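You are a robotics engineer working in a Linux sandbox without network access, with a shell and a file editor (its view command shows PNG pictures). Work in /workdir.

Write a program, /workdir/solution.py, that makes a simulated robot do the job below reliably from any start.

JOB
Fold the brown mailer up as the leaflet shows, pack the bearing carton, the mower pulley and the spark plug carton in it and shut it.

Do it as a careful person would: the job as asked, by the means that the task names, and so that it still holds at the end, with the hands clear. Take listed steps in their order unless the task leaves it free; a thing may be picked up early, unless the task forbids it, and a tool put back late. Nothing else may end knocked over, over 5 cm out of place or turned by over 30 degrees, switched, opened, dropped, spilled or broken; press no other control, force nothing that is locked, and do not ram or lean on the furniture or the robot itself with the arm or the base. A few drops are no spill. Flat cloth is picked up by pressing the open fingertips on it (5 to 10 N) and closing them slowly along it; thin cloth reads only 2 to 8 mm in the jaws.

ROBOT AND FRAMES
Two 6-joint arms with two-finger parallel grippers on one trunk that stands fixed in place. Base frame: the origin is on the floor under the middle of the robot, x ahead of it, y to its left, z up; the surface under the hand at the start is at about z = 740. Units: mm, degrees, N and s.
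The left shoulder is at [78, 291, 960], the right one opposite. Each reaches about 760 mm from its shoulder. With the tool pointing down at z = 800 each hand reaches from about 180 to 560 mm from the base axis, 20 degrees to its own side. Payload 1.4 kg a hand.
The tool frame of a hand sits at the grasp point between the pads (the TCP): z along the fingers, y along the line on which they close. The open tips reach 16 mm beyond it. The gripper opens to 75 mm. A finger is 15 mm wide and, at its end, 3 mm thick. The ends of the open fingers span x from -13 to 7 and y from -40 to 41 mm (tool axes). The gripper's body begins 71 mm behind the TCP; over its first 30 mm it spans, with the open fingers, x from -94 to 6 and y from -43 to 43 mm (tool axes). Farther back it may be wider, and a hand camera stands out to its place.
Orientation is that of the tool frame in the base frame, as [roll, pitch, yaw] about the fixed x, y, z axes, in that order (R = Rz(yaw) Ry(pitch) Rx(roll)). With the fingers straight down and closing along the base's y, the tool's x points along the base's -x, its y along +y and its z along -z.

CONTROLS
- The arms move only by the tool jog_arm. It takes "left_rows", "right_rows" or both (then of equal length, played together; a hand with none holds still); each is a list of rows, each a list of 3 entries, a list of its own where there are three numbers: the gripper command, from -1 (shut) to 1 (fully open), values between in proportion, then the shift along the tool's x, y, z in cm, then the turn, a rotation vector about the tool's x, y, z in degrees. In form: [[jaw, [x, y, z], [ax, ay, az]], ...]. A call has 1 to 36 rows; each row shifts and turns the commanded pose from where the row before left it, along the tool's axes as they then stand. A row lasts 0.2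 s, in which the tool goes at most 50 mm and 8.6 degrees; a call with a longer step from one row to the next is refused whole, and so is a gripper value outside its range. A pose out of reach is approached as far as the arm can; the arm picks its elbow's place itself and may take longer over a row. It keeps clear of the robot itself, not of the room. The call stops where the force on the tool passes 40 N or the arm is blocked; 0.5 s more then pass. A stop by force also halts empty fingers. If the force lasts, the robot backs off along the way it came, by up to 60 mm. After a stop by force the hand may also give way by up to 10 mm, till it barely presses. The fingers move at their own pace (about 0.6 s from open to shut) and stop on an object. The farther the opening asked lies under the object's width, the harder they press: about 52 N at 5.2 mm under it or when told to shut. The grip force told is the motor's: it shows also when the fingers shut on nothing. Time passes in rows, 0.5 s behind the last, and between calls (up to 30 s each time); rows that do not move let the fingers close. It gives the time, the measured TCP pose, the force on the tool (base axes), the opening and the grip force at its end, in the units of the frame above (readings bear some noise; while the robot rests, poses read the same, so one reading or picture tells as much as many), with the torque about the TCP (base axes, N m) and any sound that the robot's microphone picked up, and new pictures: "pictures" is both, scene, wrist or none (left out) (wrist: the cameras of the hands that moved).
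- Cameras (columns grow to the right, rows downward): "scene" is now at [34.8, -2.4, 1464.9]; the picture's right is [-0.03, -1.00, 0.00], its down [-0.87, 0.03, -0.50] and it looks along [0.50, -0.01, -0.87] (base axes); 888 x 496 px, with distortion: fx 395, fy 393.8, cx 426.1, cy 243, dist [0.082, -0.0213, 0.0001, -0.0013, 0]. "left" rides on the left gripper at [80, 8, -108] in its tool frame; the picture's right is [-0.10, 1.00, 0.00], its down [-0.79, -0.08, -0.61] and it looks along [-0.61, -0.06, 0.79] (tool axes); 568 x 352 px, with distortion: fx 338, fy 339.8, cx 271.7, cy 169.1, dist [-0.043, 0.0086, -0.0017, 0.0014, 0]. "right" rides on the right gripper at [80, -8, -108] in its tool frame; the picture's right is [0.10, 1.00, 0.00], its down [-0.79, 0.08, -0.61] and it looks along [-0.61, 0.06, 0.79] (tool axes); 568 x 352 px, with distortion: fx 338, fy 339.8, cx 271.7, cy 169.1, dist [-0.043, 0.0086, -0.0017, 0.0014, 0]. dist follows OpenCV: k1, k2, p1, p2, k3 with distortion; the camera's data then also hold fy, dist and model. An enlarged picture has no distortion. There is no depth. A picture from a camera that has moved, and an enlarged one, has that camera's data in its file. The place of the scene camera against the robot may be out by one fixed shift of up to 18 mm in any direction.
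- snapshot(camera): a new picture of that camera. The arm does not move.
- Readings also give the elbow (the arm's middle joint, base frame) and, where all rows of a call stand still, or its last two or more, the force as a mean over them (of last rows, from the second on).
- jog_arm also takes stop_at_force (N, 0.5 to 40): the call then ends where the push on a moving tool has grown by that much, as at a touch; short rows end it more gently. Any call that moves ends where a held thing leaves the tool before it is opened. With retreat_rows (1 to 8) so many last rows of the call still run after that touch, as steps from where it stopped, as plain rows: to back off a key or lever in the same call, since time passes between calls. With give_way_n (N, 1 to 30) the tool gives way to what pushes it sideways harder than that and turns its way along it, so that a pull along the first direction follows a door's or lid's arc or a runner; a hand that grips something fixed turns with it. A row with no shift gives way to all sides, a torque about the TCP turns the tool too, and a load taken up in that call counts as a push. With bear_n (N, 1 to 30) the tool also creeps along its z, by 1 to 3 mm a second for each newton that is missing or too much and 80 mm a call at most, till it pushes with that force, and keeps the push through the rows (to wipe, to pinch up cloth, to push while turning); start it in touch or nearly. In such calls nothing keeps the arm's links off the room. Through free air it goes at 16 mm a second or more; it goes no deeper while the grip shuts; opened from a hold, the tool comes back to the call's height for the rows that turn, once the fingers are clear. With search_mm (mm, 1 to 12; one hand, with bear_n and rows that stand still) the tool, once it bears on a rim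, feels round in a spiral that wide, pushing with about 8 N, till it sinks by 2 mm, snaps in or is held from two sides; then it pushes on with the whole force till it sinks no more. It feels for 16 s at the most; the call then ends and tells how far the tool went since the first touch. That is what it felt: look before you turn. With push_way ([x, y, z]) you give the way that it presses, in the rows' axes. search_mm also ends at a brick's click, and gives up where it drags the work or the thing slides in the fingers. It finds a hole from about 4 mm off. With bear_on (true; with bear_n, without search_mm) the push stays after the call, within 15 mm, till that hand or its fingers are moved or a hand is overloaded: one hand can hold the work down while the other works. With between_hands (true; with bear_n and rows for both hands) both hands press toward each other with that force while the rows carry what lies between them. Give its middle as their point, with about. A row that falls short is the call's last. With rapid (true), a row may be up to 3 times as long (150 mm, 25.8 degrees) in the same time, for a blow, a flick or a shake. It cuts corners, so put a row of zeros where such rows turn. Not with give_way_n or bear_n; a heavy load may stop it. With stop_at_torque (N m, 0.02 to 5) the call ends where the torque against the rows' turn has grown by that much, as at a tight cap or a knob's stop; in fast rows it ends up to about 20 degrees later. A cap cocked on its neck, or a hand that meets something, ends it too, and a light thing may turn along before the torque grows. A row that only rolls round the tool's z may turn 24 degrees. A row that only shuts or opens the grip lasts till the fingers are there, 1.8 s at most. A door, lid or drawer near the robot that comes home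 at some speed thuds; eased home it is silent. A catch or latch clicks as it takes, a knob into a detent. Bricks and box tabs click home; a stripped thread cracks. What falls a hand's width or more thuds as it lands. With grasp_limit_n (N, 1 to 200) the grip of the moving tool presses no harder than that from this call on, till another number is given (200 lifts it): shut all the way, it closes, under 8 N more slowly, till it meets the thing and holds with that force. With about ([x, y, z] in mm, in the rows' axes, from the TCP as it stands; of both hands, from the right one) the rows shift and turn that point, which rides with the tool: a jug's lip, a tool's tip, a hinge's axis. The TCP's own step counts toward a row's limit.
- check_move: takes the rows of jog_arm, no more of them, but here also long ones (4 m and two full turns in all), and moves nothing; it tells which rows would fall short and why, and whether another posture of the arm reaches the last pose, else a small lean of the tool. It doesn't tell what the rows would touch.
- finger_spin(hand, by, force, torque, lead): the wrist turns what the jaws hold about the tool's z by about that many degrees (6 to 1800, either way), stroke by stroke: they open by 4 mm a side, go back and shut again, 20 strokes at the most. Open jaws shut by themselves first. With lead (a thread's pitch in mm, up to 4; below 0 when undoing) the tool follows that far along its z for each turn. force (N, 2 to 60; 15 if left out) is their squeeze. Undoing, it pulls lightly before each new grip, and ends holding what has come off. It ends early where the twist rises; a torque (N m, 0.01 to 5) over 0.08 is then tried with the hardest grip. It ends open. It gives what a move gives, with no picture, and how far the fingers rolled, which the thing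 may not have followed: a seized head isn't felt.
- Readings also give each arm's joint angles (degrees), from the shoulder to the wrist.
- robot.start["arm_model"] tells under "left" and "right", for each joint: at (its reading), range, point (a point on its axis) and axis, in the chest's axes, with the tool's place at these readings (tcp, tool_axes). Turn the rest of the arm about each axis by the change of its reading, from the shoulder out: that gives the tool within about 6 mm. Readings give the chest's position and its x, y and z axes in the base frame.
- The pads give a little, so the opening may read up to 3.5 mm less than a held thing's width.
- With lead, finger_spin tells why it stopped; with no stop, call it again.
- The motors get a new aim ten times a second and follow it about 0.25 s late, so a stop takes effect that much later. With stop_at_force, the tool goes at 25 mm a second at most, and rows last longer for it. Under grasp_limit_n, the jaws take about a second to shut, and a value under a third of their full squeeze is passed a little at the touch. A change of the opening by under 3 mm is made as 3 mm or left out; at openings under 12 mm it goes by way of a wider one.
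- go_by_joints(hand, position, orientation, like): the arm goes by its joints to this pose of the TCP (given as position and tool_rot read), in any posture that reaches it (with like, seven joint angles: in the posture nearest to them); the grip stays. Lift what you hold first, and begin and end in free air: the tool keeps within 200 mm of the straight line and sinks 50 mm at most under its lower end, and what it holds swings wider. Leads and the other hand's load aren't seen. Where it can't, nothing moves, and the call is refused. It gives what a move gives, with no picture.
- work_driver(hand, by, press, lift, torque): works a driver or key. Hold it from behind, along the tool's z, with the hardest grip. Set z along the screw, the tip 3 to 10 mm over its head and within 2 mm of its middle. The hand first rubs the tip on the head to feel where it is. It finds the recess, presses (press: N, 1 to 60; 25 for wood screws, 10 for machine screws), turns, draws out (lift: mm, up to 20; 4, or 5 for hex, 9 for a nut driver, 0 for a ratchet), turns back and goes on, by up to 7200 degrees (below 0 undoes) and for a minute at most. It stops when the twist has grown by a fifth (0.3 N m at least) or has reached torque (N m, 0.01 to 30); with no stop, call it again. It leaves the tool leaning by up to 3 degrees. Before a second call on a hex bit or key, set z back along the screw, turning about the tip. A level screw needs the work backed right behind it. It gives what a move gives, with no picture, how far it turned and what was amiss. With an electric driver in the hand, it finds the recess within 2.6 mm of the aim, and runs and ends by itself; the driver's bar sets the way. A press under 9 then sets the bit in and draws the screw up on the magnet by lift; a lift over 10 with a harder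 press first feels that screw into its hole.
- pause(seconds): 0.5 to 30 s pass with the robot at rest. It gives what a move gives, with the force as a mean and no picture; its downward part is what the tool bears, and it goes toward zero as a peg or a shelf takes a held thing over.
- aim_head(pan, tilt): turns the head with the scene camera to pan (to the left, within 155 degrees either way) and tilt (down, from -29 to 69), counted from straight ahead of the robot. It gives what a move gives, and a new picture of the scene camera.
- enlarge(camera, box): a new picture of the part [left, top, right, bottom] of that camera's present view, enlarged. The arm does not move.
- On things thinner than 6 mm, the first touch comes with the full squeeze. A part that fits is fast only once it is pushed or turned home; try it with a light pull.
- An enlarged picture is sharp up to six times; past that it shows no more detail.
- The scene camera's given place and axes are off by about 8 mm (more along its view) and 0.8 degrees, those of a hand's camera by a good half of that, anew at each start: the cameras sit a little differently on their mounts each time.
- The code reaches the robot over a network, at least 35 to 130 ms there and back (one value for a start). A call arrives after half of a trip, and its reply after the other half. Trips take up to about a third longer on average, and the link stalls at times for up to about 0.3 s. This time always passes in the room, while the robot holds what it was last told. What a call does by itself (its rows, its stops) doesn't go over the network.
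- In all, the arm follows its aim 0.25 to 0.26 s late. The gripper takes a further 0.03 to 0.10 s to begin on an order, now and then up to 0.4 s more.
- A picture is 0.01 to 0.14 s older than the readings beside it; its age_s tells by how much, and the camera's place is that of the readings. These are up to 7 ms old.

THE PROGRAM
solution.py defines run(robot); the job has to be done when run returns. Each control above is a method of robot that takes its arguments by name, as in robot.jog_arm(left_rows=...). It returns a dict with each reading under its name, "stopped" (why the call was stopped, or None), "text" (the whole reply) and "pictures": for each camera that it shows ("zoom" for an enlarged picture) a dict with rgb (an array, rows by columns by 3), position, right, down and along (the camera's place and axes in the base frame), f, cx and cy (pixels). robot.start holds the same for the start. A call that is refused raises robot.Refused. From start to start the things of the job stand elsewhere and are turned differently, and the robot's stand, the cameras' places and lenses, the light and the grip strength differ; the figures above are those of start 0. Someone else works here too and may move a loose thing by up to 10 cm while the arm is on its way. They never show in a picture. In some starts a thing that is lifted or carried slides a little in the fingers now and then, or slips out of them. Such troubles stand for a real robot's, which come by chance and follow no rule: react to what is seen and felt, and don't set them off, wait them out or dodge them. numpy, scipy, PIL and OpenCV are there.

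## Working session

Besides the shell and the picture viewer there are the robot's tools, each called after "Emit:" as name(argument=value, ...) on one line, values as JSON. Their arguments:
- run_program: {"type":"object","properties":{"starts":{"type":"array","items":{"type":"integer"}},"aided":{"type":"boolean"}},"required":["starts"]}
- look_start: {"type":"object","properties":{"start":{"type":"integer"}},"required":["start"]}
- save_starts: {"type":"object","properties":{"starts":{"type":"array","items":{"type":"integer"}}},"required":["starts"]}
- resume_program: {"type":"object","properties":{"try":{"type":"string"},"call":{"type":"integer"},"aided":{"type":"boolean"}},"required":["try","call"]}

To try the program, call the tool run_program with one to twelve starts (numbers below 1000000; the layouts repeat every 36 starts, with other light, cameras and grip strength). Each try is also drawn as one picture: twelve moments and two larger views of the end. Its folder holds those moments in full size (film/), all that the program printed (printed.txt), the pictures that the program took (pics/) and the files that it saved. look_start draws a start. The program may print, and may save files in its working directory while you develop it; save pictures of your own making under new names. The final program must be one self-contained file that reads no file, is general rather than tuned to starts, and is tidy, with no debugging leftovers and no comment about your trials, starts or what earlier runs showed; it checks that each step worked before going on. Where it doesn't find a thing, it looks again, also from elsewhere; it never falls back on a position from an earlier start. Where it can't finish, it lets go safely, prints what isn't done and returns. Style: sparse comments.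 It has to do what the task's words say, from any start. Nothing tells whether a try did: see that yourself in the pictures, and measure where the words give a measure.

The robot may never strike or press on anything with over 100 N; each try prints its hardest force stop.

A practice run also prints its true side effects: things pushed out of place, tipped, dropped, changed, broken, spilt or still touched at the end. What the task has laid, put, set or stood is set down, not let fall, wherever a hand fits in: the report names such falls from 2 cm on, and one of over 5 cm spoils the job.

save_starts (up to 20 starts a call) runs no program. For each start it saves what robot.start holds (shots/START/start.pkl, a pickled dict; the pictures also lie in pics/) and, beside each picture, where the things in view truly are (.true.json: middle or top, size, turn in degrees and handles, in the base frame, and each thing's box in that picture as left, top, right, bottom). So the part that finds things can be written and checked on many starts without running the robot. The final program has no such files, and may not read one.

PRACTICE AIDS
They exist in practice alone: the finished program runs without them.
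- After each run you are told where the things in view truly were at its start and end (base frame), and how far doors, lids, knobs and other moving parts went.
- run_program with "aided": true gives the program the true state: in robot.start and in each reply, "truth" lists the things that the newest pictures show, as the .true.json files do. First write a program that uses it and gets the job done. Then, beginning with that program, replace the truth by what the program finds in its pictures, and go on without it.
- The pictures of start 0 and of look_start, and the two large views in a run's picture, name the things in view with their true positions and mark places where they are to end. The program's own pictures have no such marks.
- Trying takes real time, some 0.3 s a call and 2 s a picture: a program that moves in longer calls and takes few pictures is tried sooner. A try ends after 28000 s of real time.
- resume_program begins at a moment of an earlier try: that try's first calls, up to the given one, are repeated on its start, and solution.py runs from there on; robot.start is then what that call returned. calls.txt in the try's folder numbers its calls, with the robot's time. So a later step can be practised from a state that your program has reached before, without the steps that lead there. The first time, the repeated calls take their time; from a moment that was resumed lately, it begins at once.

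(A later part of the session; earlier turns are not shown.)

```bash
cd /workdir; cat src/see.py; cat src/main.py src/dbg.py src/all.py
```

```text
# ---------------------------------------------------------------- sight

CELL = 4.0
GRID = np.stack(np.meshgrid(np.arange(0, 1000, CELL), np.arange(-800, 800, CELL), indexing='ij'), -1)


def ramp(x, low, high):
    return np.clip((x - low) / (high - low), 0, 1)


def sample(image, pixels):
    flat = pixels.reshape(-1, 2).astype(np.float32)
    flat = np.r_[flat, np.zeros((256 - len(flat) % 256, 2), np.float32)].reshape(-1, 256, 2)
    return cv2.remap(image, flat, None, cv2.INTER_LINEAR).ravel()[:pixels.size // 2].reshape(pixels.shape[:-1])


class View:
    """A picture without distortion, its camera, and what each pixel looks like."""

    def __init__(self, picture):
        axes = np.c_[picture['right'], picture['down'], picture['along']]
        self.pose = pose(picture['position'], Rotation.from_matrix(axes).as_matrix())
        self.focus = np.array([picture['f'], picture.get('fy', picture['f'])])
        self.centre = np.array([picture['cx'], picture['cy']])
        K = np.diag([*self.focus, 1.0])
        K[:2, 2] = self.centre
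        self.rgb = cv2.undistort(picture['rgb'], K, np.array(picture.get('dist', np.zeros(5)), float))
        r, g, b = cv2.split(np.log(cv2.GaussianBlur(self.rgb.astype(np.float32), (0, 0), 0.7) + 8))
        # Colours are told by how they differ from the green table's, whatever the light.
        green, hue = (np.abs(g - b - 0.24) < 0.21) & (r - g < 0.18) & (g > 3.9), r - 1.5 * g + 0.5 * b
        usual = [-0.07, 0.19, 4.8]
        if green.sum() > 2000:
            green &= hue < np.percentile(hue[green], 10) + 0.08
            usual = [np.median(c[green]) for c in (r - g, g - b, g)]
        red, yellow, light = r - g - usual[0], g - b - usual[1], g - usual[2]
        self.light = light
        self.golden = ramp(yellow - red, 0.25, 0.4) * ramp(light, -1.2, -0.8)
        self.blue = ramp(yellow, -0.3, -0.45)
        self.pale = np.maximum(ramp(yellow - 0.3 * red, -0.08, -0.14) * ramp(light, -0.8, -0.4),
                               ramp(light, 0.4, 0.55) * ramp(yellow, 0.0, -0.05))
        self.table = ramp(red, 0.2, 0.06) * ramp(yellow, -0.2, -0.1) * ramp(light, -1.7, -1.3) * (1 - self.golden)
        self.card = (ramp(red, 0.06, 0.2) * ramp(yellow - np.maximum(0, 0.6 * red - 0.15), -0.04, 0.05)
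                     * ramp(yellow - red, 0.35, 0.25) * ramp(light, -1.4, -1.0))
        self.behind = np.maximum(self.table, ramp(light, 0.2, 0.35) * ramp(yellow, 0.06, 0.0))

    def showing(self, name):
        """How much each pixel looks like the named thing, and like what lies round it."""
        near_blue = cv2.dilate(cv2.blur(self.blue, (3, 3)), np.ones((int(self.focus[0] / 20),) * 2))
        own = {SPARK: self.golden, BEARING: np.maximum(self.blue, self.pale * near_blue),
               PULLEY: self.pale * (1 - near_blue)}[name]
        return own, np.maximum(self.table, self.card) * (1 - own)

    def project(self, points, camera=None):
        p = apply(inv(self.pose if camera is None else camera), points)
        return p[..., :2] / np.maximum(p[..., 2:], 15) * self.focus + self.centre

    def from_above(self, image):
        return sample(image, self.project(np.dstack([GRID, np.full(GRID.shape[:2], TABLE)])))

    def cast(self, points):
        """Where points seem to lie on the table, in cells of the grid."""
        eye = self.pose[:3, 3]
        return ((eye + (points - eye) * (TABLE - eye[2]) / (points[:, 2:] - eye[2]))[:, :2] - GRID[0, 0])[:, ::-1] / CELL


def dotted(outline, step=5.0):
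    corners = np.array(outline, float)
    return np.concatenate([np.linspace(a, b, int(norm(b - a) / step) + 2)[:-1]
                           for a, b in zip(corners, np.roll(corners, -1, 0))])


def slab(outline, heights, step=5.0):
    dots = dotted(outline, step)
    return np.array([np.c_[dots, np.full(len(dots), w)] for w in heights])


RIMS = {name: slab(panel[3], (0.0, 3.0)) for name, panel in PANELS.items()}
CUTS = np.cumsum([len(ring) for rings in RIMS.values() for ring in rings])[:-1]


def prism(outline, height):
    rings = slab(outline, np.linspace(0, height, 5), 2.5)
    return rings.reshape(-1, 3), np.arange(1, 5) * rings.shape[1]


def oblong(a, b):
    return [(-a, -b), (a, -b), (a, b), (-a, b)]


SPARK, BEARING, PULLEY = 'spark plug carton', 'bearing carton', 'mower pulley'
SHAPES = {SPARK: prism(oblong(42, 15), 18), BEARING: prism(oblong(27, 27), 16),
          PULLEY: prism([(27 * cosd(a), 27 * sind(a)) for a in range(0, 360, 15)], 16)}
ALIKE = {SPARK: 180, BEARING: 90, PULLEY: 10}


def rims(folds):
    """Dots round both faces of all panels, in the mailer's frame."""
    return np.concatenate([apply(place(name, folds), rings).reshape(-1, 3) for name, rings in RIMS.items()])


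def shadow(dots, cuts, shape):
    mask = np.zeros(shape, np.uint8)
    for ring in np.split(np.int32(np.clip(dots, -5000, 5000) * 8), cuts):
        cv2.fillPoly(mask, [ring], 1, shift=3)
    return mask


def stencil(dots, cuts, band):
    """+1 inside the outline and -1 in a band round it, and the cell of its corner."""
    corner = np.floor(dots.min(0)) - band - 1
    mask = shadow(dots - corner, cuts, tuple(np.int32(dots.max(0) - corner)[::-1] + band + 2))
    wide = cv2.dilate(mask, cv2.getStructuringElement(cv2.MORPH_ELLIPSE, (2 * band + 1,) * 2))
    return np.float32(2.0 * mask - wide), corner


def search(view, above, dots, cuts, start, turns, reach, band=5):
    """The pose near start at which the outline of dots covers most of a map, and how well (up to 1)."""
    best = start, -1.0
    for turn in turns:
        T = start @ pose([0, 0, 0], rz(turn))
        kernel, corner = stencil(view.cast(apply(T, dots)), cuts, band)
        score = cv2.filter2D(above, -1, kernel, anchor=(0, 0), borderType=cv2.BORDER_CONSTANT) / np.abs(kernel).sum()
        shift = GRID - GRID[0, 0] - corner[::-1] * CELL
        score[(np.abs(shift) > reach).any(-1)] = -1
        cell = np.unravel_index(score.argmax(), score.shape)
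        if score[cell] > best[1]:
            best = pose([*shift[cell], 0]) @ T, float(score[cell])
    return best


def match(inner, outer, dots, cuts, reach):
    """Pairs dots on the drawn outline with edges from inner to outer: (which, normals, places, dots in sight)."""
    mask = np.float32(shadow(dots, cuts, inner.shape))
    way = np.concatenate([np.roll(ring, -1, 0) - np.roll(ring, 1, 0) for ring in np.split(dots, cuts)])
    normal = way[:, ::-1] * [1, -1] / (np.linalg.norm(way, axis=1, keepdims=True) + 1e-6)
    side = sample(mask, dots - 1.6 * normal) - sample(mask, dots + 1.6 * normal)
    normal *= np.sign(side)[:, None]
    framed = (dots > 4).all(1) & (dots < np.array(mask.shape[::-1]) - 5).all(1)
    index = np.flatnonzero((np.abs(side) > 0.75) & framed & (sample(mask, dots + 5 * normal) < 0.1))
    steps = np.arange(-reach - 5, reach + 5.1, 0.5)
    line = dots[index, None] + steps[:, None] * normal[index, None]
    a, b = sample(inner, line).cumsum(1), sample(outer, line).cumsum(1)
    score = (a[:, 10:-10] - a[:, :-20] + b[:, 20:] - b[:, 10:-10]) / 20
    best = np.argmax(score - 0.15 * np.abs(steps[10:-10]) / reach, 1)
    good = (score[np.arange(len(index)), best] > 0.68) & (best > 0) & (best < score.shape[1] - 1)
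    places = (dots[index] * normal[index]).sum(1) + steps[10 + best] + 0.25
    in_sight = (a + b)[:, -1] > 0.6 * len(steps)
    return index[good], normal[index][good], places[good], (good | in_sight).sum()


def align(images, draw, cuts, spread, reaches=(24, 16, 10, 6, 4, 3)):
    """The x for which draw(x), dots for each (inner, outer) image, lies on the edges, and the share that does."""
    spread = np.asarray(spread, float)
    x = np.zeros(len(spread))
    for reach in reaches:
        pairs = [match(*image, dots, cuts, reach) for image, dots in zip(images, draw(x))]

        def miss(x):
            return np.concatenate([(dots[i] * n).sum(1) - p for dots, (i, n, p, _) in zip(draw(x), pairs)])
        first = miss(x)
        J = np.array([(miss(x + d) - first) / 0.1 for d in np.eye(len(x)) * 0.1]).T
        step = np.zeros(len(x))
        for soft in reach / np.array([1, 2, 3, 3, 3]):
            weight = 0.1 / (1 + ((first + J @ step) / soft) ** 2) ** 2 / max(soft / 2, 1)
            step = -np.linalg.solve(J.T * weight @ J + np.diag(spread ** -2), J.T * weight @ first + x / spread ** 2)
        x = x + step
    return x, (np.abs(miss(x)) < 2).sum() / max(len(draw(x)[0]) / 20, sum(p[3] for p in pairs))


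def unfold(view, M, folds, creases):
    """Tries each crease through its range for the outline that covers most card and least else."""
    image = cv2.blur(view.card - view.behind, (3, 3))[1::3, 1::3]

    def cover(angles):
        return (image * shadow(view.project(apply(M, rims(angles))) / 3, CUTS, image.shape)).sum()
    for name in creases:
        options = [{**folds, name: a} for a in range(-20, 150, 8)]
        best = max(options, key=cover)
        folds = best if cover(best) > 1.01 * cover(folds) else folds
    return folds


def fluted(view, M, angles):
    """The angle at which the front wall's cut edge lies best on the dashes of the flutes, and how clear they are."""
    line = np.linspace([-95, -133.2, 1.5], [95, -133.2, 1.5], 190)
    pixels = view.project(np.array([apply(M @ place('front', {'front': a}), line) for a in angles]))
    light, card = sample(view.light, pixels), sample(cv2.blur(view.card, (5, 5)), pixels) > 0.25
    dashes = np.minimum(np.abs(light[:, 3:] - light[:, :-3]), 0.5) * card[:, 3:] * card[:, :-3]
    score = cv2.GaussianBlur(dashes.mean(1)[:, None], (1, 0), 0, sigmaY=1.5)
    return float(angles[score.argmax()]), float(score.max())


def spot(view, name, near=None, reach=130):
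    """The likeliest pose of a thing, anywhere or near a pose, and how well it fits."""
    own, around = map(view.from_above, view.showing(name))
    if name == PULLEY and near is None:
        # The leaflet and the robot are as pale as the pulley, but much larger.
        disc = cv2.getStructuringElement(cv2.MORPH_ELLIPSE, (25, 25))
        own *= 1 - cv2.morphologyEx(np.uint8(view.from_above(view.table) - own < 0.5), cv2.MORPH_OPEN, disc)
    start, reach = (on_table(440, 0, 0), [330, 600]) if near is None else (near, reach)
    return search(view, own - around, *SHAPES[name], start, range(0, ALIKE[name], 10), reach, 3)


def trace(view, name, T):
    """A thing's pose, made to fit its edges."""
    dots, cuts = SHAPES[name]

    def moved(x):
        return T @ pose([*x[:2], 0], rz(x[2]))
    x, _ = align([view.showing(name)], lambda x: [view.project(apply(moved(x), dots))], cuts,
                 [10, 10, 10], np.array([8, 6, 4, 3]) * max(1, view.focus[0] / 900))
    return moved(x)


def fingertips(views):
    """Pixels of the two open fingertips, which stay dark in all of a hand's pictures."""
    _, labels, stats, _ = cv2.connectedComponentsWithStats(np.uint8(np.max([v.rgb.max(2) for v in views], 0) < 100))
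    dark, middle, tips = (stats[:, 4] > 3000)[labels] & (labels > 0), int(views[0].centre[0]), []
    for left in (middle - 135, middle + 30):
        rows, columns = np.nonzero(dark[70:, left:left + 105])
        if not len(rows):
            raise Failed('the hand cameras do not show the fingers')
        top = rows < rows.min() + 3
        tips.append([left + columns[top].mean(), 68.5 + rows[top].mean()])
    return np.array(tips)


def calibrate(scene, shots, M):
    """Fits the flat blank's pose, the scene camera, and each hand's camera and joint offsets to all pictures.

    shots[hand] lists (view, joint readings, tool reading).
    """
    ends, flat, mounts = np.array([[3.3, -39.3, 16], [3.3, 39.3, 16]]), rims({}), {}
    for h in HANDS:
        views = [s[0] for s in shots[h]]
        nominal = inv(shots[h][0][2]) @ views[0].pose
        nominal[:3, 3] = np.mean([(inv(T) @ v.pose)[:3, 3] for v, _, T in shots[h]], 0)
        tips = fingertips(views)
        fit = least_squares(lambda x: (views[0].project(ends, nominal @ pose(x)) - tips).ravel(), np.zeros(3))
        mounts[h] = nominal @ pose(fit.x)

    def unpack(x):
        hands = {h: (y[:6], pose(y[6:9]) @ about(TIP, rotv(y[9:])) @ mounts[h]) for h, y in zip(HANDS, x[9:].reshape(2, 12))}
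        return M @ pose([*x[:2], 0], rz(x[2])), nudge(x[3:9]), hands

    def draw(x):
        blank, fix, hands = unpack(x)
        dots = apply(blank, flat)
        return [scene.project(dots, scene.pose @ fix)] + [
            v.project(dots, forward(h, q + hands[h][0] + sag(q)) @ hands[h][1]) for h in HANDS for v, q, _ in shots[h]]
    views = [scene] + [s[0] for h in HANDS for s in shots[h]]
    spread = [30, 30, 3, 12, 12, 16, 0.8, 0.8, 0.8] + 2 * [1, 1, 1.2, 3, 3, 4, 0.4, 0.4, 0.4, 0.5, 0.5, 0.5]
    x, share = align([(v.card, v.behind) for v in views], draw, CUTS, spread, (50, 40, 30, 20, 12, 8, 5, 4))
    return *unpack(x), share




STEPS = (('finding the mailer', Job.calibrate), ('making room', Job.clear_table),
         ('the back wall', Job.fold_back), ('the back ears', Job.turn_back_ears),
         ('the front wall', Job.fold_front), ('the front ears', Job.turn_front_ears),
         ('the right side', Job.fold_right), ('the left side', Job.fold_left), ('packing', Job.pack),
         ('the flap', Job.fold_flap), ('the wings', Job.fold_wings), ('shutting the lid', Job.shut_lid))


def run(robot):
    job = Job(robot)
    for i, (_, step) in enumerate(STEPS):
        try:
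            step(job)
        except (Failed, robot.Refused) as trouble:
            job.let_go()
            print(f'Stopped: {trouble}. Not done:', ', '.join(name for name, _ in STEPS[i:]))
            return
    print('The mailer is folded, packed and shut.')
import pickle
np.set_printoptions(precision=1,suppress=True,linewidth=200)
LOG=[];LAST={};TRUE={}
NM={'front wall':'front','back wall':'back','lid':'lid','tuck flap':'tuck'}
for _s in HANDS:NM.update({_s+' front ear':_s+' front ear',_s+' back ear':_s+' back ear',_s+' lid wing':_s+' wing',_s+' outer wall':_s+' outer',_s+' wall top':_s+' top',_s+' inner wall':_s+' inner'})
_call=Arms.call
def _logged(s,name,**k):
    r=_call(s,name,**k)
    x=[l for l in r['text'].split('\n') if l and not l.startswith(('left_','right_','clock','chest','head pan','stops so far')) and 'cx and cy' not in l and 'joints allow' not in l and l!='taken' and name not in('enlarge','aim_head')]
    if x:print(' >>',' | '.join(x).replace('out of reach, approached as far as the arm can','OOR').replace('; the commanded pose is now the measured one','').replace(' (1 is at the shoulder)','')[:130])
    for t in r.get('truth',[]):TRUE[t['name'].replace('brown mailer ','')]=t
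    LOG.append(dict(name=name,clock=s.reply['clock'],pose={h:s.pose(h) for h in HANDS},width={h:s.width(h) for h in HANDS},truth=dict(TRUE),M=getattr(s,'M',None),folds=dict(getattr(s,'folds',{}))))
    return r
Arms.call=_logged
def true_pose():
    m=TRUE['brown mailer'];return on_table(*m['centre'][:2],m['yaw'])
def true_folds():return {NM[n]:t['now'] for n,t in TRUE.items() if n in NM}
def short(n):return ''.join(w[0] for w in n.split()) if ' ' in n else n
def I(a):return ','.join('%.0f'%x for x in a).replace('-0','0')
def note(s,tag,hands='',shot=True):
    aided=bool(TRUE)
    if shot and aided:s.call('snapshot',camera='scene')
    o='%s #%d %.0fs'%(tag,len(LOG)+N0,s.reply['clock']);M=s.M
    if aided:
        m=TRUE['brown mailer'];D=inv(M)@GAUGE[0]@true_pose();o+=' (%s/%d)'%(I([*D[:2,3],m['centre'][2]-741,yaw_of(D)]),m['tilt'])
    for h in HANDS:
        if h[0] in hands:o+=' %s[%s e%s w%.0f]'%(h[0].upper(),I(apply(inv(M),s.tip(h))),I(M[:3,:3].T@apply(s.pose(h)-s.aim(h),TIP)),s.width(h))
    for n,a in sorted(true_folds().items()):
        if abs(LAST.get(n,0)-a)>=2.5:LAST[n]=a;o+=' %s=%.0f'%(short(n),a)
    print(o);STATES[len(LOG)+N0]=s.reply['clock'],pickle.dumps({k:v for k,v in s.__dict__.items() if k not in('robot','reply','wide','sight')})
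    pickle.dump((LOG,STATES),open('log.pkl','wb'))
GAUGE=[np.eye(4)]
def gauge(s):
    if TRUE:s.call('snapshot',camera='scene');GAUGE[0]=s.gauge=s.M@inv(true_pose())
def seen(s,M,folds,share,free=()):
    if 'brown mailer' not in TRUE:return print('  saw',I([*M[:2,3],yaw_of(M)]),'%.2f'%share,*['%s=%.0f'%(short(n),folds[n]) for n in free])
    D=inv(GAUGE[0]@true_pose())@M;F=true_folds()
    print('  saw',I([*M[:2,3],yaw_of(M)]),'e'+I([*D[:2,3],yaw_of(D)]),'%.2f'%share,*['%s=%.0f/%.0f'%(short(n),folds[n],F.get(n,-99)) for n in free])
def resume(robot):
    global N0
    import zlib
    r=robot.pause(seconds=.5);robot.start.update({k:v for k,v in r.items() if k!='clock'});g=Job(robot);N0,S=SAVED[min(SAVED,key=lambda c:abs(c-robot.start['clock']))];N0+=1
    g.__dict__.update(pickle.loads(zlib.decompress(S)));GAUGE[0]=getattr(g,'gauge',np.eye(4));g.n0=N0-1;g.trim={h:t if len(t)==3 else np.zeros(3) for h,t in g.trim.items()}
    g.wide=View(g.call('snapshot',camera='scene')['pictures']['scene']);return g
STATES={};N0=0
Arms.note=note;Arms.seen=seen

_print=print
def print(*a,**k):
    with open('log.txt','a') as f:_print(*a,**k,file=f)
def where(g):
    if TRUE:g.call('snapshot',camera='scene');print('  items',*[n.split()[0]+' '+I(apply(inv(true_pose()),TRUE[n]['centre'])) for n in SHAPES if n in TRUE])
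Arms.where=where
def run(robot):
    import traceback
    g=resume(robot) if 'SAVED' in globals() else Job(robot)
    try:
        for i,(name,step) in enumerate(STEPS):
            if i<getattr(g,'stage',0):continue
            if i>=globals().get('STOP',99):return _print('stopped before',name)
            g.stage=i;step(g);g.stage=i+1
            if i==0:gauge(g)
            g.note('== '+name)
        _print('DONE')
    except Failed as e:print('FAILED',e);_print('FAILED in',name,e);g.note('end')
    except Exception:print(traceback.format_exc());_print('CRASH in',name);g.note('end')
    finally:
        if TRUE:print('final',{short(k):round(v) for k,v in true_folds().items()});g.where()
```

```bash
cd /workdir; sed -n 1,470p src/job.py
```

```text
# ---------------------------------------------------------------- poses, for the right hand in the mailer's frame

FRONT = np.array([0.0, -1, 0])
OUTWARD = np.array([1.0, 0, 0])
DOWN = np.array([0.0, 0, -1])
HOME = on_table(380, 0, -90)
SIGN = {'back': 1, 'front': -1}
SLANT = {'back': 28, 'front': 44}
WIDTH = {SPARK: 30, BEARING: 54, PULLEY: 54}
GRASP_TILT = {SPARK: 27, BEARING: 15, PULLEY: 15}
ROOM = {SPARK: 28, BEARING: 77.5, PULLEY: 77.5}
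WORKTOP = np.array([[x, y, TABLE] for x in (180, 780) for y in (-570, 570)])


def leaning(lean, tilt):
    """The fingers' direction for a hand that leans outward and tilts towards the front."""
    return np.array([-sind(lean) * cosd(tilt), sind(tilt), -cosd(lean) * cosd(tilt)])


def finger(u, v, w, lean=0.0, tilt=25.0, offset=0.0, camera=FRONT):
    return tool([u, v, w], leaning(lean, tilt), camera, offset)


def astride(u, w):
    return finger(u, 7, w, 0, 29)


def stowing(name, u, v, w):
    """The hand's pose with a thing in the mailer."""
    return finger(u, v - 7, w, 0, 27) if name == SPARK else finger(u, v, w, 15, 9, camera=OUTWARD)


def edgewise(name, folds, u, v, slant, offset=0.0, w=1.5):
    """Jaws round a panel from its side, the hand turned by slant towards the lid."""
    along, camera = [-cosd(slant), -sind(slant), 0], np.array([sind(slant), -cosd(slant), 0])
    return place(name, folds) @ tool([u, v, w], along, camera, offset)


def by_ear(wall, angle, bend, slant, offset=0.0):
    name, s = f'right {wall} ear', SIGN[wall]
    return edgewise(name, {wall: angle, name: bend}, 140, s * 104.5, s * slant, offset)


def overhand(wall, angle, bend):
    """The grip on an ear with the hand turned half round, for a wall that leans over the floor."""
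    return by_ear(wall, angle, bend, 36 if wall == 'back' else 21) @ back(-4) @ about(TIP, rz(180))


def pointing(hand, track, enough=np.inf):
    """Poses that lead a fingertip along points of the base frame, and how easy they are for the arm.

    Without roll both pads touch, which holds best; that is taken if its ease is enough.
    """
    options = []
    for roll in (0, -45, 45, -75, 75):
        poses = []
        for p in track:
            out = np.array([p[0] - 60, p[1] - (300 if hand == 'left' else -300), 0])
            lean = np.interp(norm(out), [230, 420, 640, 710], [0, 15, 43, 53])
            poses.append(tool(p, out / norm(out) * sind(lean) + DOWN * cosd(lean), rz(roll) @ -out))
        options.append((poses, min(ease(hand, T) for T in poses)))
    return max(options, key=lambda option: min(option[1], enough))


def beside(p, a, b):
    """Distance from p to the stretch from a to b."""
    return norm(p - a - (b - a) * np.clip((p - a) @ (b - a) / max(norm(b - a) ** 2, 1e-6), 0, 1))


# ---------------------------------------------------------------- the job

class Job(Arms):

    def __init__(self, robot):
        super().__init__(robot)
        self.fix, self.mounts = np.eye(4), {}
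        self.M, self.folds, self.pinched = HOME, {}, TABLE

    def at(self, hand, T):
        return self.M @ sided(hand, T)

    def pushing(self, hand, T, force, offset=0.0):
        """The command for pose T with a force (u, v, w) at the fingertips or beside them."""
        s = 1 if hand == 'right' else -1
        return loaded(hand, self.at(hand, T), self.M[:3, :3] @ np.multiply(force, [s, 1, 1]), TIP + [0, s * offset, 0])

    def both(self, poses, hands=HANDS):
        return {h: [self.at(h, T) for T in poses] for h in hands}

    def park(self, hands=HANDS, u=300, v=-40, jaws=None):
        self.travel({h: HOME @ sided(h, finger(u, v, 190, 10, 10)) for h in hands}, jaws, settle=False)

    def holding(self, hands, low=1.0, high=5.0):
        return all(low < self.width(h) < high for h in hands)

    def pinch(self, hands, grasp, jaws, reach, *creases):
        """Slides the jaws over a panel and shuts them; grasp(k) gives the pose if it is k degrees off what was seen."""
        for k in (0, -14, 14, 0):
            T = grasp(k)
            self.approach(hands, [up(40) @ T @ back(reach + 20), T @ back(reach)], jaws, *creases)
            self.move(self.both([T], hands), mm=12)
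            self.grip(hands, rows=4)
            if self.holding(hands):
                return
            self.note('missed', 'lr')  #D
            self.leave(hands, jaws, reach)
            self.look(*creases)
        raise Failed('a panel could not be gripped')

    def leave(self, hands, jaws, reach):
        self.grip(hands, jaws)
        self.move({h: self.aim(h) @ back(reach) for h in hands}, mm=15)

    def let_go(self):
        """Stops pushing, sets down what is carried, opens the hands and takes them away."""
        self.move({h: self.pose(h) for h in HANDS}, mm=10, deg=3)
        for h in HANDS:
            if self.width(h) > self.jaws[h] + 20:
                self.move({h: up(TABLE + 5 - self.tip(h)[2]) @ self.aim(h)}, mm=8, stop_at_force=15)
            self.grip([h], min(75, self.width(h) + 18), grasp_limit_n=200)
        self.move({h: [self.aim(h) @ back(60), up(80) @ self.aim(h) @ back(60)] for h in HANDS}, mm=15)
        self.park()

    # ------------------------------------------------------------ looking

    def view(self, points, border=12):
        """An enlarged scene picture that holds the points."""
        pixels = self.wide.project(points, self.wide.pose @ self.fix)
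        low = np.maximum(pixels.min(0) - border, 0)
        high = np.minimum(pixels.max(0) + border, self.wide.card.shape[::-1])
        view = View(self.call('enlarge', camera='scene', box=[*map(int, low), *map(int, high)])['pictures']['zoom'])
        view.pose = view.pose @ self.fix
        return view

    def fit(self, view, M, folds, free):
        def unpack(x):
            return M @ pose([*x[:2], 0], rz(x[2])), {**folds, **{n: folds.get(n, 0) + a for n, a in zip(free, x[3:])}}

        def draw(x):
            T, angles = unpack(x)
            return [view.project(apply(T, rims(angles)))]
        x, share = align([(view.card, view.behind)], draw, CUTS, [40, 40, 15, *free.values()])
        return *unpack(x), share

    def seek(self, view, turns, reach):
        return search(view, view.from_above(view.card - view.behind), rims(self.folds), CUTS, self.M, turns, reach)

    def look(self, *creases, held=False):
        """Finds the mailer again and measures the creases named. Returns how far it has moved."""
        loose = [n for n in ('back', 'lid', 'tuck', 'left wing', 'right wing') if 'back' in self.folds]
        free = {**dict.fromkeys(loose, 4), **dict.fromkeys(creases, 12)}
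        dots, M, folds, share = rims(self.folds), self.M, self.folds, 0.3
        for turns in [None] if held else [None, range(-30, 31, 5), range(-75, 76, 5)]:
            start = self.seek(self.view(WORKTOP), turns, 200)[0] if turns else self.M
            view = self.sight = self.view(apply(start, dots), 20)
            fits = [self.fit(view, start, self.folds, free)]
            if creases and fits[0][2] < 0.65:
                fits.append(self.fit(view, fits[0][0], unfold(view, *fits[0][:2], creases), free))
            best = max(fits, key=lambda fit: fit[2])
            if best[2] > share + (0.1 if turns else 0):
                M, folds, share = best
            self.seen(M, folds, share, creases)  #D
            if share > 0.55:
                break
        if share <= 0.3 and not held:
            raise Failed('the mailer was lost from sight')
        moved = np.abs(apply(M - self.M, dots)).max()
        self.M, self.folds = M, folds
        return moved

    def approach(self, hands, stops, jaws, *creases, settle=True, held=False):
        """Goes through poses in the mailer's frame, and again if the mailer is not where it was."""
        for _ in range(3):
            self.travel(self.both(stops, hands), jaws, settle)
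            if self.look(*creases, held=held) < 8:
                return
            stops = [up(25) @ stops[-1], stops[-1]]

    def find_blank(self):
        for u, tilt in ((440, 60), (500, 66), (500, 54)):
            self.park(u=u, v=-80, jaws=75)
            self.M = HOME
            self.wide = View(self.call('aim_head', pan=0, tilt=tilt)['pictures']['scene'])
            M, score = self.seek(self.wide, range(0, 360, 5), 320)
            view = self.view(apply(M, rims({})))
            self.M, _, share = self.fit(view, M, {}, {})
            if score > 0.6 and share > 0.3:
                return view
        raise Failed('the flat mailer was not found')

    def calibrate(self):
        """The hands look at the flat blank from several postures, which shows where they truly are."""
        for _ in range(3):
            self.fix, self.zero, self.mounts = np.eye(4), {h: np.zeros(6) for h in HANDS}, {}
            scene, shots = self.find_blank(), {h: [] for h in HANDS}
            centre = apply(self.M, [0, 50, 0])
            N = on_table(np.clip(centre[0] - 50, 360, 420), np.clip(centre[1], -70, 70), -90)
            for T in (finger(150, -40, 130, 10, 0), finger(150, 60, 65, 12, 0), finger(185, -70, 60, 42, 0),
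                      finger(170, 0, 90, 58, 15), finger(120, 0, 100, 0, 27),
                      finger(130, 0, 110, 15, 5, camera=OUTWARD), finger(200, 0, 80, 30, 25, camera=OUTWARD)):
                self.travel({h: N @ sided(h, T) for h in HANDS}, settle=False)
                for h in HANDS:
                    shots[h].append((self.hand_view(h), self.angles(h), self.reading(h)))
            self.park(u=440, v=-80)
            again, _, share = self.fit(self.view(apply(self.M, rims({}))), self.M, {}, {})
            if share > 0.3 and gap(again, self.M)[0] < 2.5 and gap(again, self.M)[1] < 1:
                self.M, self.fix, hands, share = calibrate(scene, shots, self.M)
                self.zero, self.mounts = ({h: hands[h][k] for h in HANDS} for k in (0, 1))
                print('cal %.2f' % share, *self.zero.values(), self.fix[:3, 3])  #D
                if share > 0.5:
                    return
        raise Failed('the cameras could not be matched with the hands')

    def hand_view(self, hand):
        view = View(self.call('snapshot', camera=hand)['pictures'][hand])
        if hand in self.mounts:
            view.pose = self.pose(hand) @ self.mounts[hand]
        return view

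    def survey(self):
        """Finds the table's front edge, the leaflet's foot and the places that have bare table round them."""
        view = self.view(WORKTOP)
        x, y = GRID[..., 0], GRID[..., 1]
        table = view.from_above(view.table) > 0.5
        self.edge = x[(table & (np.abs(y) < 450)).sum(1) > 80].min()
        white = cv2.morphologyEx(np.uint8(view.from_above(view.pale) > 0.5), cv2.MORPH_OPEN, np.ones((3, 20)))
        self.foot = x[(white > 0) & (x > 560) & (np.abs(y) < 260)].min(initial=800)
        top = cv2.morphologyEx(np.uint8(table), cv2.MORPH_CLOSE, np.ones((25, 25)))
        self.room = cv2.distanceTransform(top, cv2.DIST_L2, 3) * CELL

    def outlooks(self):
        """Pictures of the table: from the head with the arms in several places, then from the hands."""
        yield self.view(WORKTOP)
        for u in (440, 520):
            self.park(u=u, v=-80)
            yield self.view(WORKTOP)
        for v in (-120, 160):
            self.travel({h: HOME @ sided(h, finger(470, v, 200, 0, 0, camera=OUTWARD)) for h in HANDS}, settle=False)
            yield from map(self.hand_view, HANDS)
        self.park(u=440, v=-80)

    def find(self, name):
        for view in self.outlooks():
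            T, score = spot(view, name)
            print('  spot', name[0], I(T[:2, 3]), '%.2f' % score)  #D
            if score > 0.42:
                return trace(view, name, T)
        raise Failed(f'the {name} was not found')

    def eye(self, hand, name, T):
        """A thing's pose as the hand above it sees it, or None if it is no longer at T."""
        view = self.hand_view(hand)
        U, score = spot(view, name, T, 40)
        U = trace(view, name, U)
        print('  eye', name[0], I(U[:2, 3] - T[:2, 3]), '%.2f' % score)  #D
        return U if score > 0.42 and gap(T, U)[0] < 30 else None

    # ------------------------------------------------------------ making room

    def slide(self, tracks, force, enough=np.inf):
        """Presses closed fingertips on what lies under the first points and draws it along the rest."""
        poses = {h: pointing(h, track, enough)[0] for h, track in tracks.items()}
        self.travel({h: [up(70) @ P[0], up(16) @ P[0]] for h, P in poses.items()}, 0)
        pulls = {h: force * (DOWN + capped(track[-1] - track[-2], 0.33)) for h, track in tracks.items()}
        self.play({h: [(T, 0) for T in [up(8) @ P[0], P[0]] + [loaded(h, P[0], DOWN * force * k) for k in (0.3, 0.6, 1, 1, 1)]
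                       + [loaded(h, T, force * (DOWN + capped(way, 0.33))) for T, way in zip(P[1:], np.diff(tracks[h], axis=0))]]
                   for h, P in poses.items()})
        lags = {h: pose(capped((track[-1] - self.tip(h)) * [1, 1, 0], 20)) for h, track in tracks.items()}
        self.move({h: lags[h] @ loaded(h, P[-1], pulls[h]) for h, P in poses.items()}, mm=8)
        self.move({h: [self.pose(h), up(70) @ self.pose(h)] for h in poses}, mm=15, deg=4)

    def aside(self, name, things):
        """Draws a thing to a free place at the side, out of the hands' way."""
        T, others = things[name], [U[:3, 3] for n, U in things.items() if n != name]
        hand, side = HANDS[int(T[1, 3] < 0)], np.sign(T[1, 3])
        above = pointing(hand, [T[:3, 3] + [0, 0, 17]], 2)[0][0] @ back(80)
        self.travel({hand: [up(60) @ above, above]}, 0, settle=False)
        T = self.eye(hand, name, T)
        if T is None:
            return
        start = T[:3, 3] + [0, 0, 17]
        spots = [np.array([x, y * side, start[2]]) for x in range(310, 560, 20) for y in range(400, 520, 10)]

        def cost(p):
            room = self.room[tuple(np.int32((p[:2] - GRID[0, 0]) / CELL))]
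            crowd = sum(max(0, 125 - norm(q - p)) + max(0, 80 - beside(q, start, p)) for q in others)
            return norm(p - start) + 8 * max(0, 465 - abs(p[1])) + 30 * max(0, 62 - room) + 15 * crowd
        goal = min(spots, key=cost)
        start -= capped(goal - start, 4)
        self.slide({hand: start + np.linspace(0, 1, int(norm(goal - start) / 12) + 3)[:, None] ** 1.4 * (goal - start)}, 6, 2)

    def clear_table(self):
        self.survey()
        for _ in range(16):
            things = {name: self.find(name) for name in SHAPES}
            print('  things', *[I(T[:2, 3]) for T in things.values()])  #D
            near = [n for n, T in things.items() if abs(T[1, 3]) < 425 or not 260 < T[0, 3] < 590]
            if not near:
                return
            self.aside(max(near, key=lambda n: abs(things[n][1, 3])), things)
            self.park(u=440, v=-80)
        raise Failed('no room could be made round the mailer')

    def drag(self, goal):
        """Two fingertips draw the mailer towards the goal, clear of the leaflet."""
        dots, lying = rims(self.folds), not self.folds
        limit = max(self.foot - 12, apply(self.M, dots)[:, 0].max())
        points = [(215, 0), (215, 40), (215, -40), (142, 40), (142, -40)]
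        points += [(140, 98), (140, -98), (70, -100), (122, 208), (62, 295)] if lying else []
        points = np.array([[s * u, v, 3] for u, v in points for s in (1, -1)])
        middle, turn = np.array([0, 60, 0]), wrap(yaw_of(goal) - yaw_of(self.M))
        for most in (50, 35, 20, 8):
            step = np.clip(turn, -most, most)
            shift = apply(goal - self.M, middle)
            poses = []
            for t in np.linspace(0, 1, int(max(norm(shift) / 12, abs(step) / 3)) + 2):
                T = pose(t * shift) @ self.M @ about(middle, rz(t * step))
                poses.append(pose([min(0, limit - apply(T, dots)[:, 0].max()), 0, 0]) @ T)
            tracks = np.array([apply(T, points) for T in poses]).swapaxes(0, 1)
            tracks = [t for t in tracks if t[:, 0].min() > self.edge + 15]
            reached = [[t for t in tracks if pointing(h, t[[0, len(t) // 2, -1]])[1] > 5] for h in HANDS]
            pairs = [((a - b)[:, 1].min() - 0.3 * np.abs(a + b)[:, 1].max(), a, b) for a in reached[0] for b in reached[1]]
            width, left, right = max(pairs, key=lambda pair: pair[0], default=(0, 0, 0))
            if width > 200 - 2 * (50 - most):
                return self.slide({'left': left, 'right': right}, 8)
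        raise Failed('the mailer cannot be reached')

    def bring(self, x, *creases):
        """Brings the mailer in front of the robot, its lid to the far side."""
        goal = on_table(x, 0, -90)
        for _ in range(10):
            self.look(*creases)
            if abs(self.M[0, 3] - x) < 12 and abs(self.M[1, 3]) < 20 and gap(self.M, goal)[1] < 3.5:
                return
            self.drag(goal)
        raise Failed('the mailer could not be turned')

    # ------------------------------------------------------------ front and back walls

    def hold_side(self, hand):
        """One fingertip pins the flat side panel to the table."""
        self.travel(self.both([finger(215, 0, 90, 30, 15), finger(215, 0, 18, 30, 15)], [hand]), 0, settle=False)
        self.move({hand: self.pushing(hand, finger(215, 0, 3, 30, 15), 10 * DOWN)}, mm=9, deg=3)

    def free_side(self, hand):
        self.move(self.both([finger(215, 0, 3, 30, 15), finger(215, 0, 70, 30, 15)], [hand]), mm=18, deg=4)

    def lift_ear(self, hand, wall):
        """One fingertip is planted on the wall; the other squeezes the ear's edge and rolls it up till it keeps a set."""
        s, name = SIGN[wall], f'{hand} {wall} ear'

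        def span(a, w=3.0, jaws=75):
            return finger(98.5, s * 97, w, -1.5 - a, np.interp(a, [15, 45], [8, 28]), jaws / 2)

        def rolled(a, force=21):
            return self.pushing(hand, span(a, jaws=69), force * DOWN, 34.5)
        for a in (-6.5, -8, -5, -7, -9.5, -6):
            self.approach([hand], [up(85) @ span(0), span(a, 25)], 75)
            self.move({hand: [self.at(hand, span(a, 4)), rolled(a, 10), rolled(a)]}, mm=7)
            self.grip([hand], grasp_limit_n=7)
            self.note('squeeze', hand[0])  #D
            if self.holding([hand], 48, 74):
                a = 36
                self.move({hand: [rolled(x) for x in (*range(-4, 47, 3), 41, a)]})
                self.note('rolled', hand[0])  #D
            self.folds[name] = 20 * self.holding([hand], 45, 70)
            if self.folds[name]:
                self.grip([hand], 75)
            self.move(self.both([span(a), span(a, 35), span(0, 95)], [hand]), mm=14)
            self.travel(self.both([finger(230, s * 60, 130, 15, 8)], [hand]), 75, settle=False, grasp_limit_n=200)
            self.look(name)
            if self.folds[name] > 10:
                return
        raise Failed(f'the {name} could not be lifted')

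    def take_ears(self, wall):
        """Both hands get under the ears of a flat wall, pinch them, raise it halfway and turn to a better grip."""
        s, ears, first = SIGN[wall], [f'{h} {wall} ear' for h in HANDS], 8 if wall == 'back' else 25

        def scoop(u, w):
            return finger(u, s * 104, w, 40, 0, -37.5)
        for hand, name in zip(HANDS, ears):
            if self.folds.get(name, 0) <= 10:
                self.lift_ear(hand, wall)
        self.approach(HANDS, [scoop(195, 70), scoop(190, 25)], 75, *ears)
        self.move(self.both([scoop(185, 4), scoop(152, 4), by_ear(wall, 0, 40, first, -37.5)]), mm=8)
        self.play({h: [(self.at(h, by_ear(wall, 0, 40, first, -k / 2)), k) for k in (64, 52, 41, 30, 20, 11, 0, 0, 0, 0)]
                   for h in HANDS})
        self.note('pinch', 'lr')  #D
        if not self.holding(HANDS):
            return
        self.move(self.both([by_ear(wall, a, 40, first) for a in np.linspace(5, 42, 9)]))
        for h in HANDS:
            self.grip([h], 11)
            self.move(self.both([by_ear(wall, 42, 40, f) for f in np.linspace(first, SLANT[wall], 6)], [h]))
            self.grip([h], rows=4)
        self.folds[wall] = 42
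        self.note('regrip', 'lr')  #D

    def turn_wall(self, wall):
        """The hands fold a wall over by its ears, as far as their wrists go, and press its crease on the table."""
        def raised(hand, a):
            bend = np.interp(a, [45, 70, 90, 110, 128], [40, 22, 2, -6, -12])
            T = up(np.interp(a, [45, 70, 100, 120], [0, 12, 12, 0])) @ by_ear(wall, a, bend, SLANT[wall])
            return self.pushing(hand, T, np.interp(a, [110, 128], [0, 5]) * DOWN)
        self.move({h: [raised(h, a) for a in np.linspace(self.folds[wall], 85, 10)] for h in HANDS})
        self.M = on_table(365 if wall == 'back' else 430, 0, -90)
        self.move({h: raised(h, 85) for h in HANDS}, mm=15)
        self.move({h: [raised(h, a) for a in np.linspace(90, 128, 10)] for h in HANDS})
        self.folds.update({wall: 126, **{f'{h} {wall} ear': -10 for h in HANDS}})
        self.note('over', 'lr')  #D
        ends = []
        for h, u in zip(HANDS, (-105, 105)):
            panel = self.pose(h) @ inv(sided(h, by_ear(wall, 128, -12, SLANT[wall]))) @ place(wall, {wall: 128})
            p, way = apply(panel, [u, SIGN[wall] * 66.5, 1.5]), panel[:3, 1]
            ends.append(p + way * (TABLE + 1.5 - p[2]) / way[2])
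        x, y, _ = ends[1] - ends[0]
        self.M = on_table(*np.mean(ends, 0)[:2], np.degrees(np.arctan2(y, x))) @ pose([0, -SIGN[wall] * 66.5, 0])
        self.note('felt', 'lr')  #D

    def change_grip(self, hand, wall):
        """One hand takes its ear anew, turned half round, while the other holds the wall. Returns whether both hold."""
        self.move({hand: self.pose(hand)}, mm=10, deg=3)
        self.leave([hand], 24, 55)
        self.travel({hand: pose(self.M[:3, 0] * (-25 if hand == 'left' else 25)) @ up(70) @ self.aim(hand)}, settle=False)
        for k in (0, 14, -14):
            T = overhand(wall, 128, k - 22)
            self.travel(self.both([up(50) @ T @ back(75), T @ back(48)], [hand]), 56)
            self.note('by', hand[0])  #D
            self.move(self.both([T], [hand]), mm=12)
            self.grip([hand], rows=4)
            self.note('flipped', 'lr')  #D
            if self.holding([hand]):
                self.move({hand: self.pushing(hand, overhand(wall, 128, -22), 4 * DOWN)}, mm=8, deg=3)
                break
            self.leave([hand], 56, 48)
        return self.holding(HANDS)

    def press_wall(self, wall):
        """Folds the wall so far that it will stay upright, and sets the mailer where its ears are turned in."""
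        def bent(hand, a, force):
            return self.pushing(hand, overhand(wall, a, np.interp(a, [128, 150], [-24, -35])), force * DOWN)
        self.move({h: [bent(h, a, np.interp(a, [128, 156], [4, 10])) for a in np.linspace(130, 156, 10)] for h in HANDS})
        self.wait(5)
        self.note('flat', 'lr')  #D
        held = self.holding(HANDS, high=7)
        self.move({h: [bent(h, a, np.interp(a, [128, 156], [1, 8])) for a in np.linspace(152, 128, 8)] for h in HANDS})
        self.M = on_table(455 if wall == 'back' else 445, 0, -90)
        self.move({h: [bent(h, 128, 1), bent(h, 121, 1)] for h in HANDS}, mm=12, deg=3)
        self.note('eased', 'lr')  #D
        self.leave(HANDS, 56, 55)
        self.move({h: up(60) @ self.aim(h) for h in HANDS})
        self.folds.update({wall: 90, **{f'{h} {wall} ear': -12 for h in HANDS}})
        self.note('up')  #D
        return held

    def fold_wall(self, wall):
        """Takes a wall from where it is to where it stands upright by itself."""
        ears = [f'{h} {wall} ear' for h in HANDS]
        for _ in range(4):
            self.park(jaws=75)
            if self.folds.get(wall, 0) < 30:
                self.take_ears(wall)
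            else:
                self.pinch(HANDS, lambda k: by_ear(wall, self.folds[wall], k, SLANT[wall]), 50, 45)
            if self.holding(HANDS):
                self.turn_wall(wall)
            if not (self.holding(HANDS) and all(self.change_grip(h, wall) for h in HANDS)):
```

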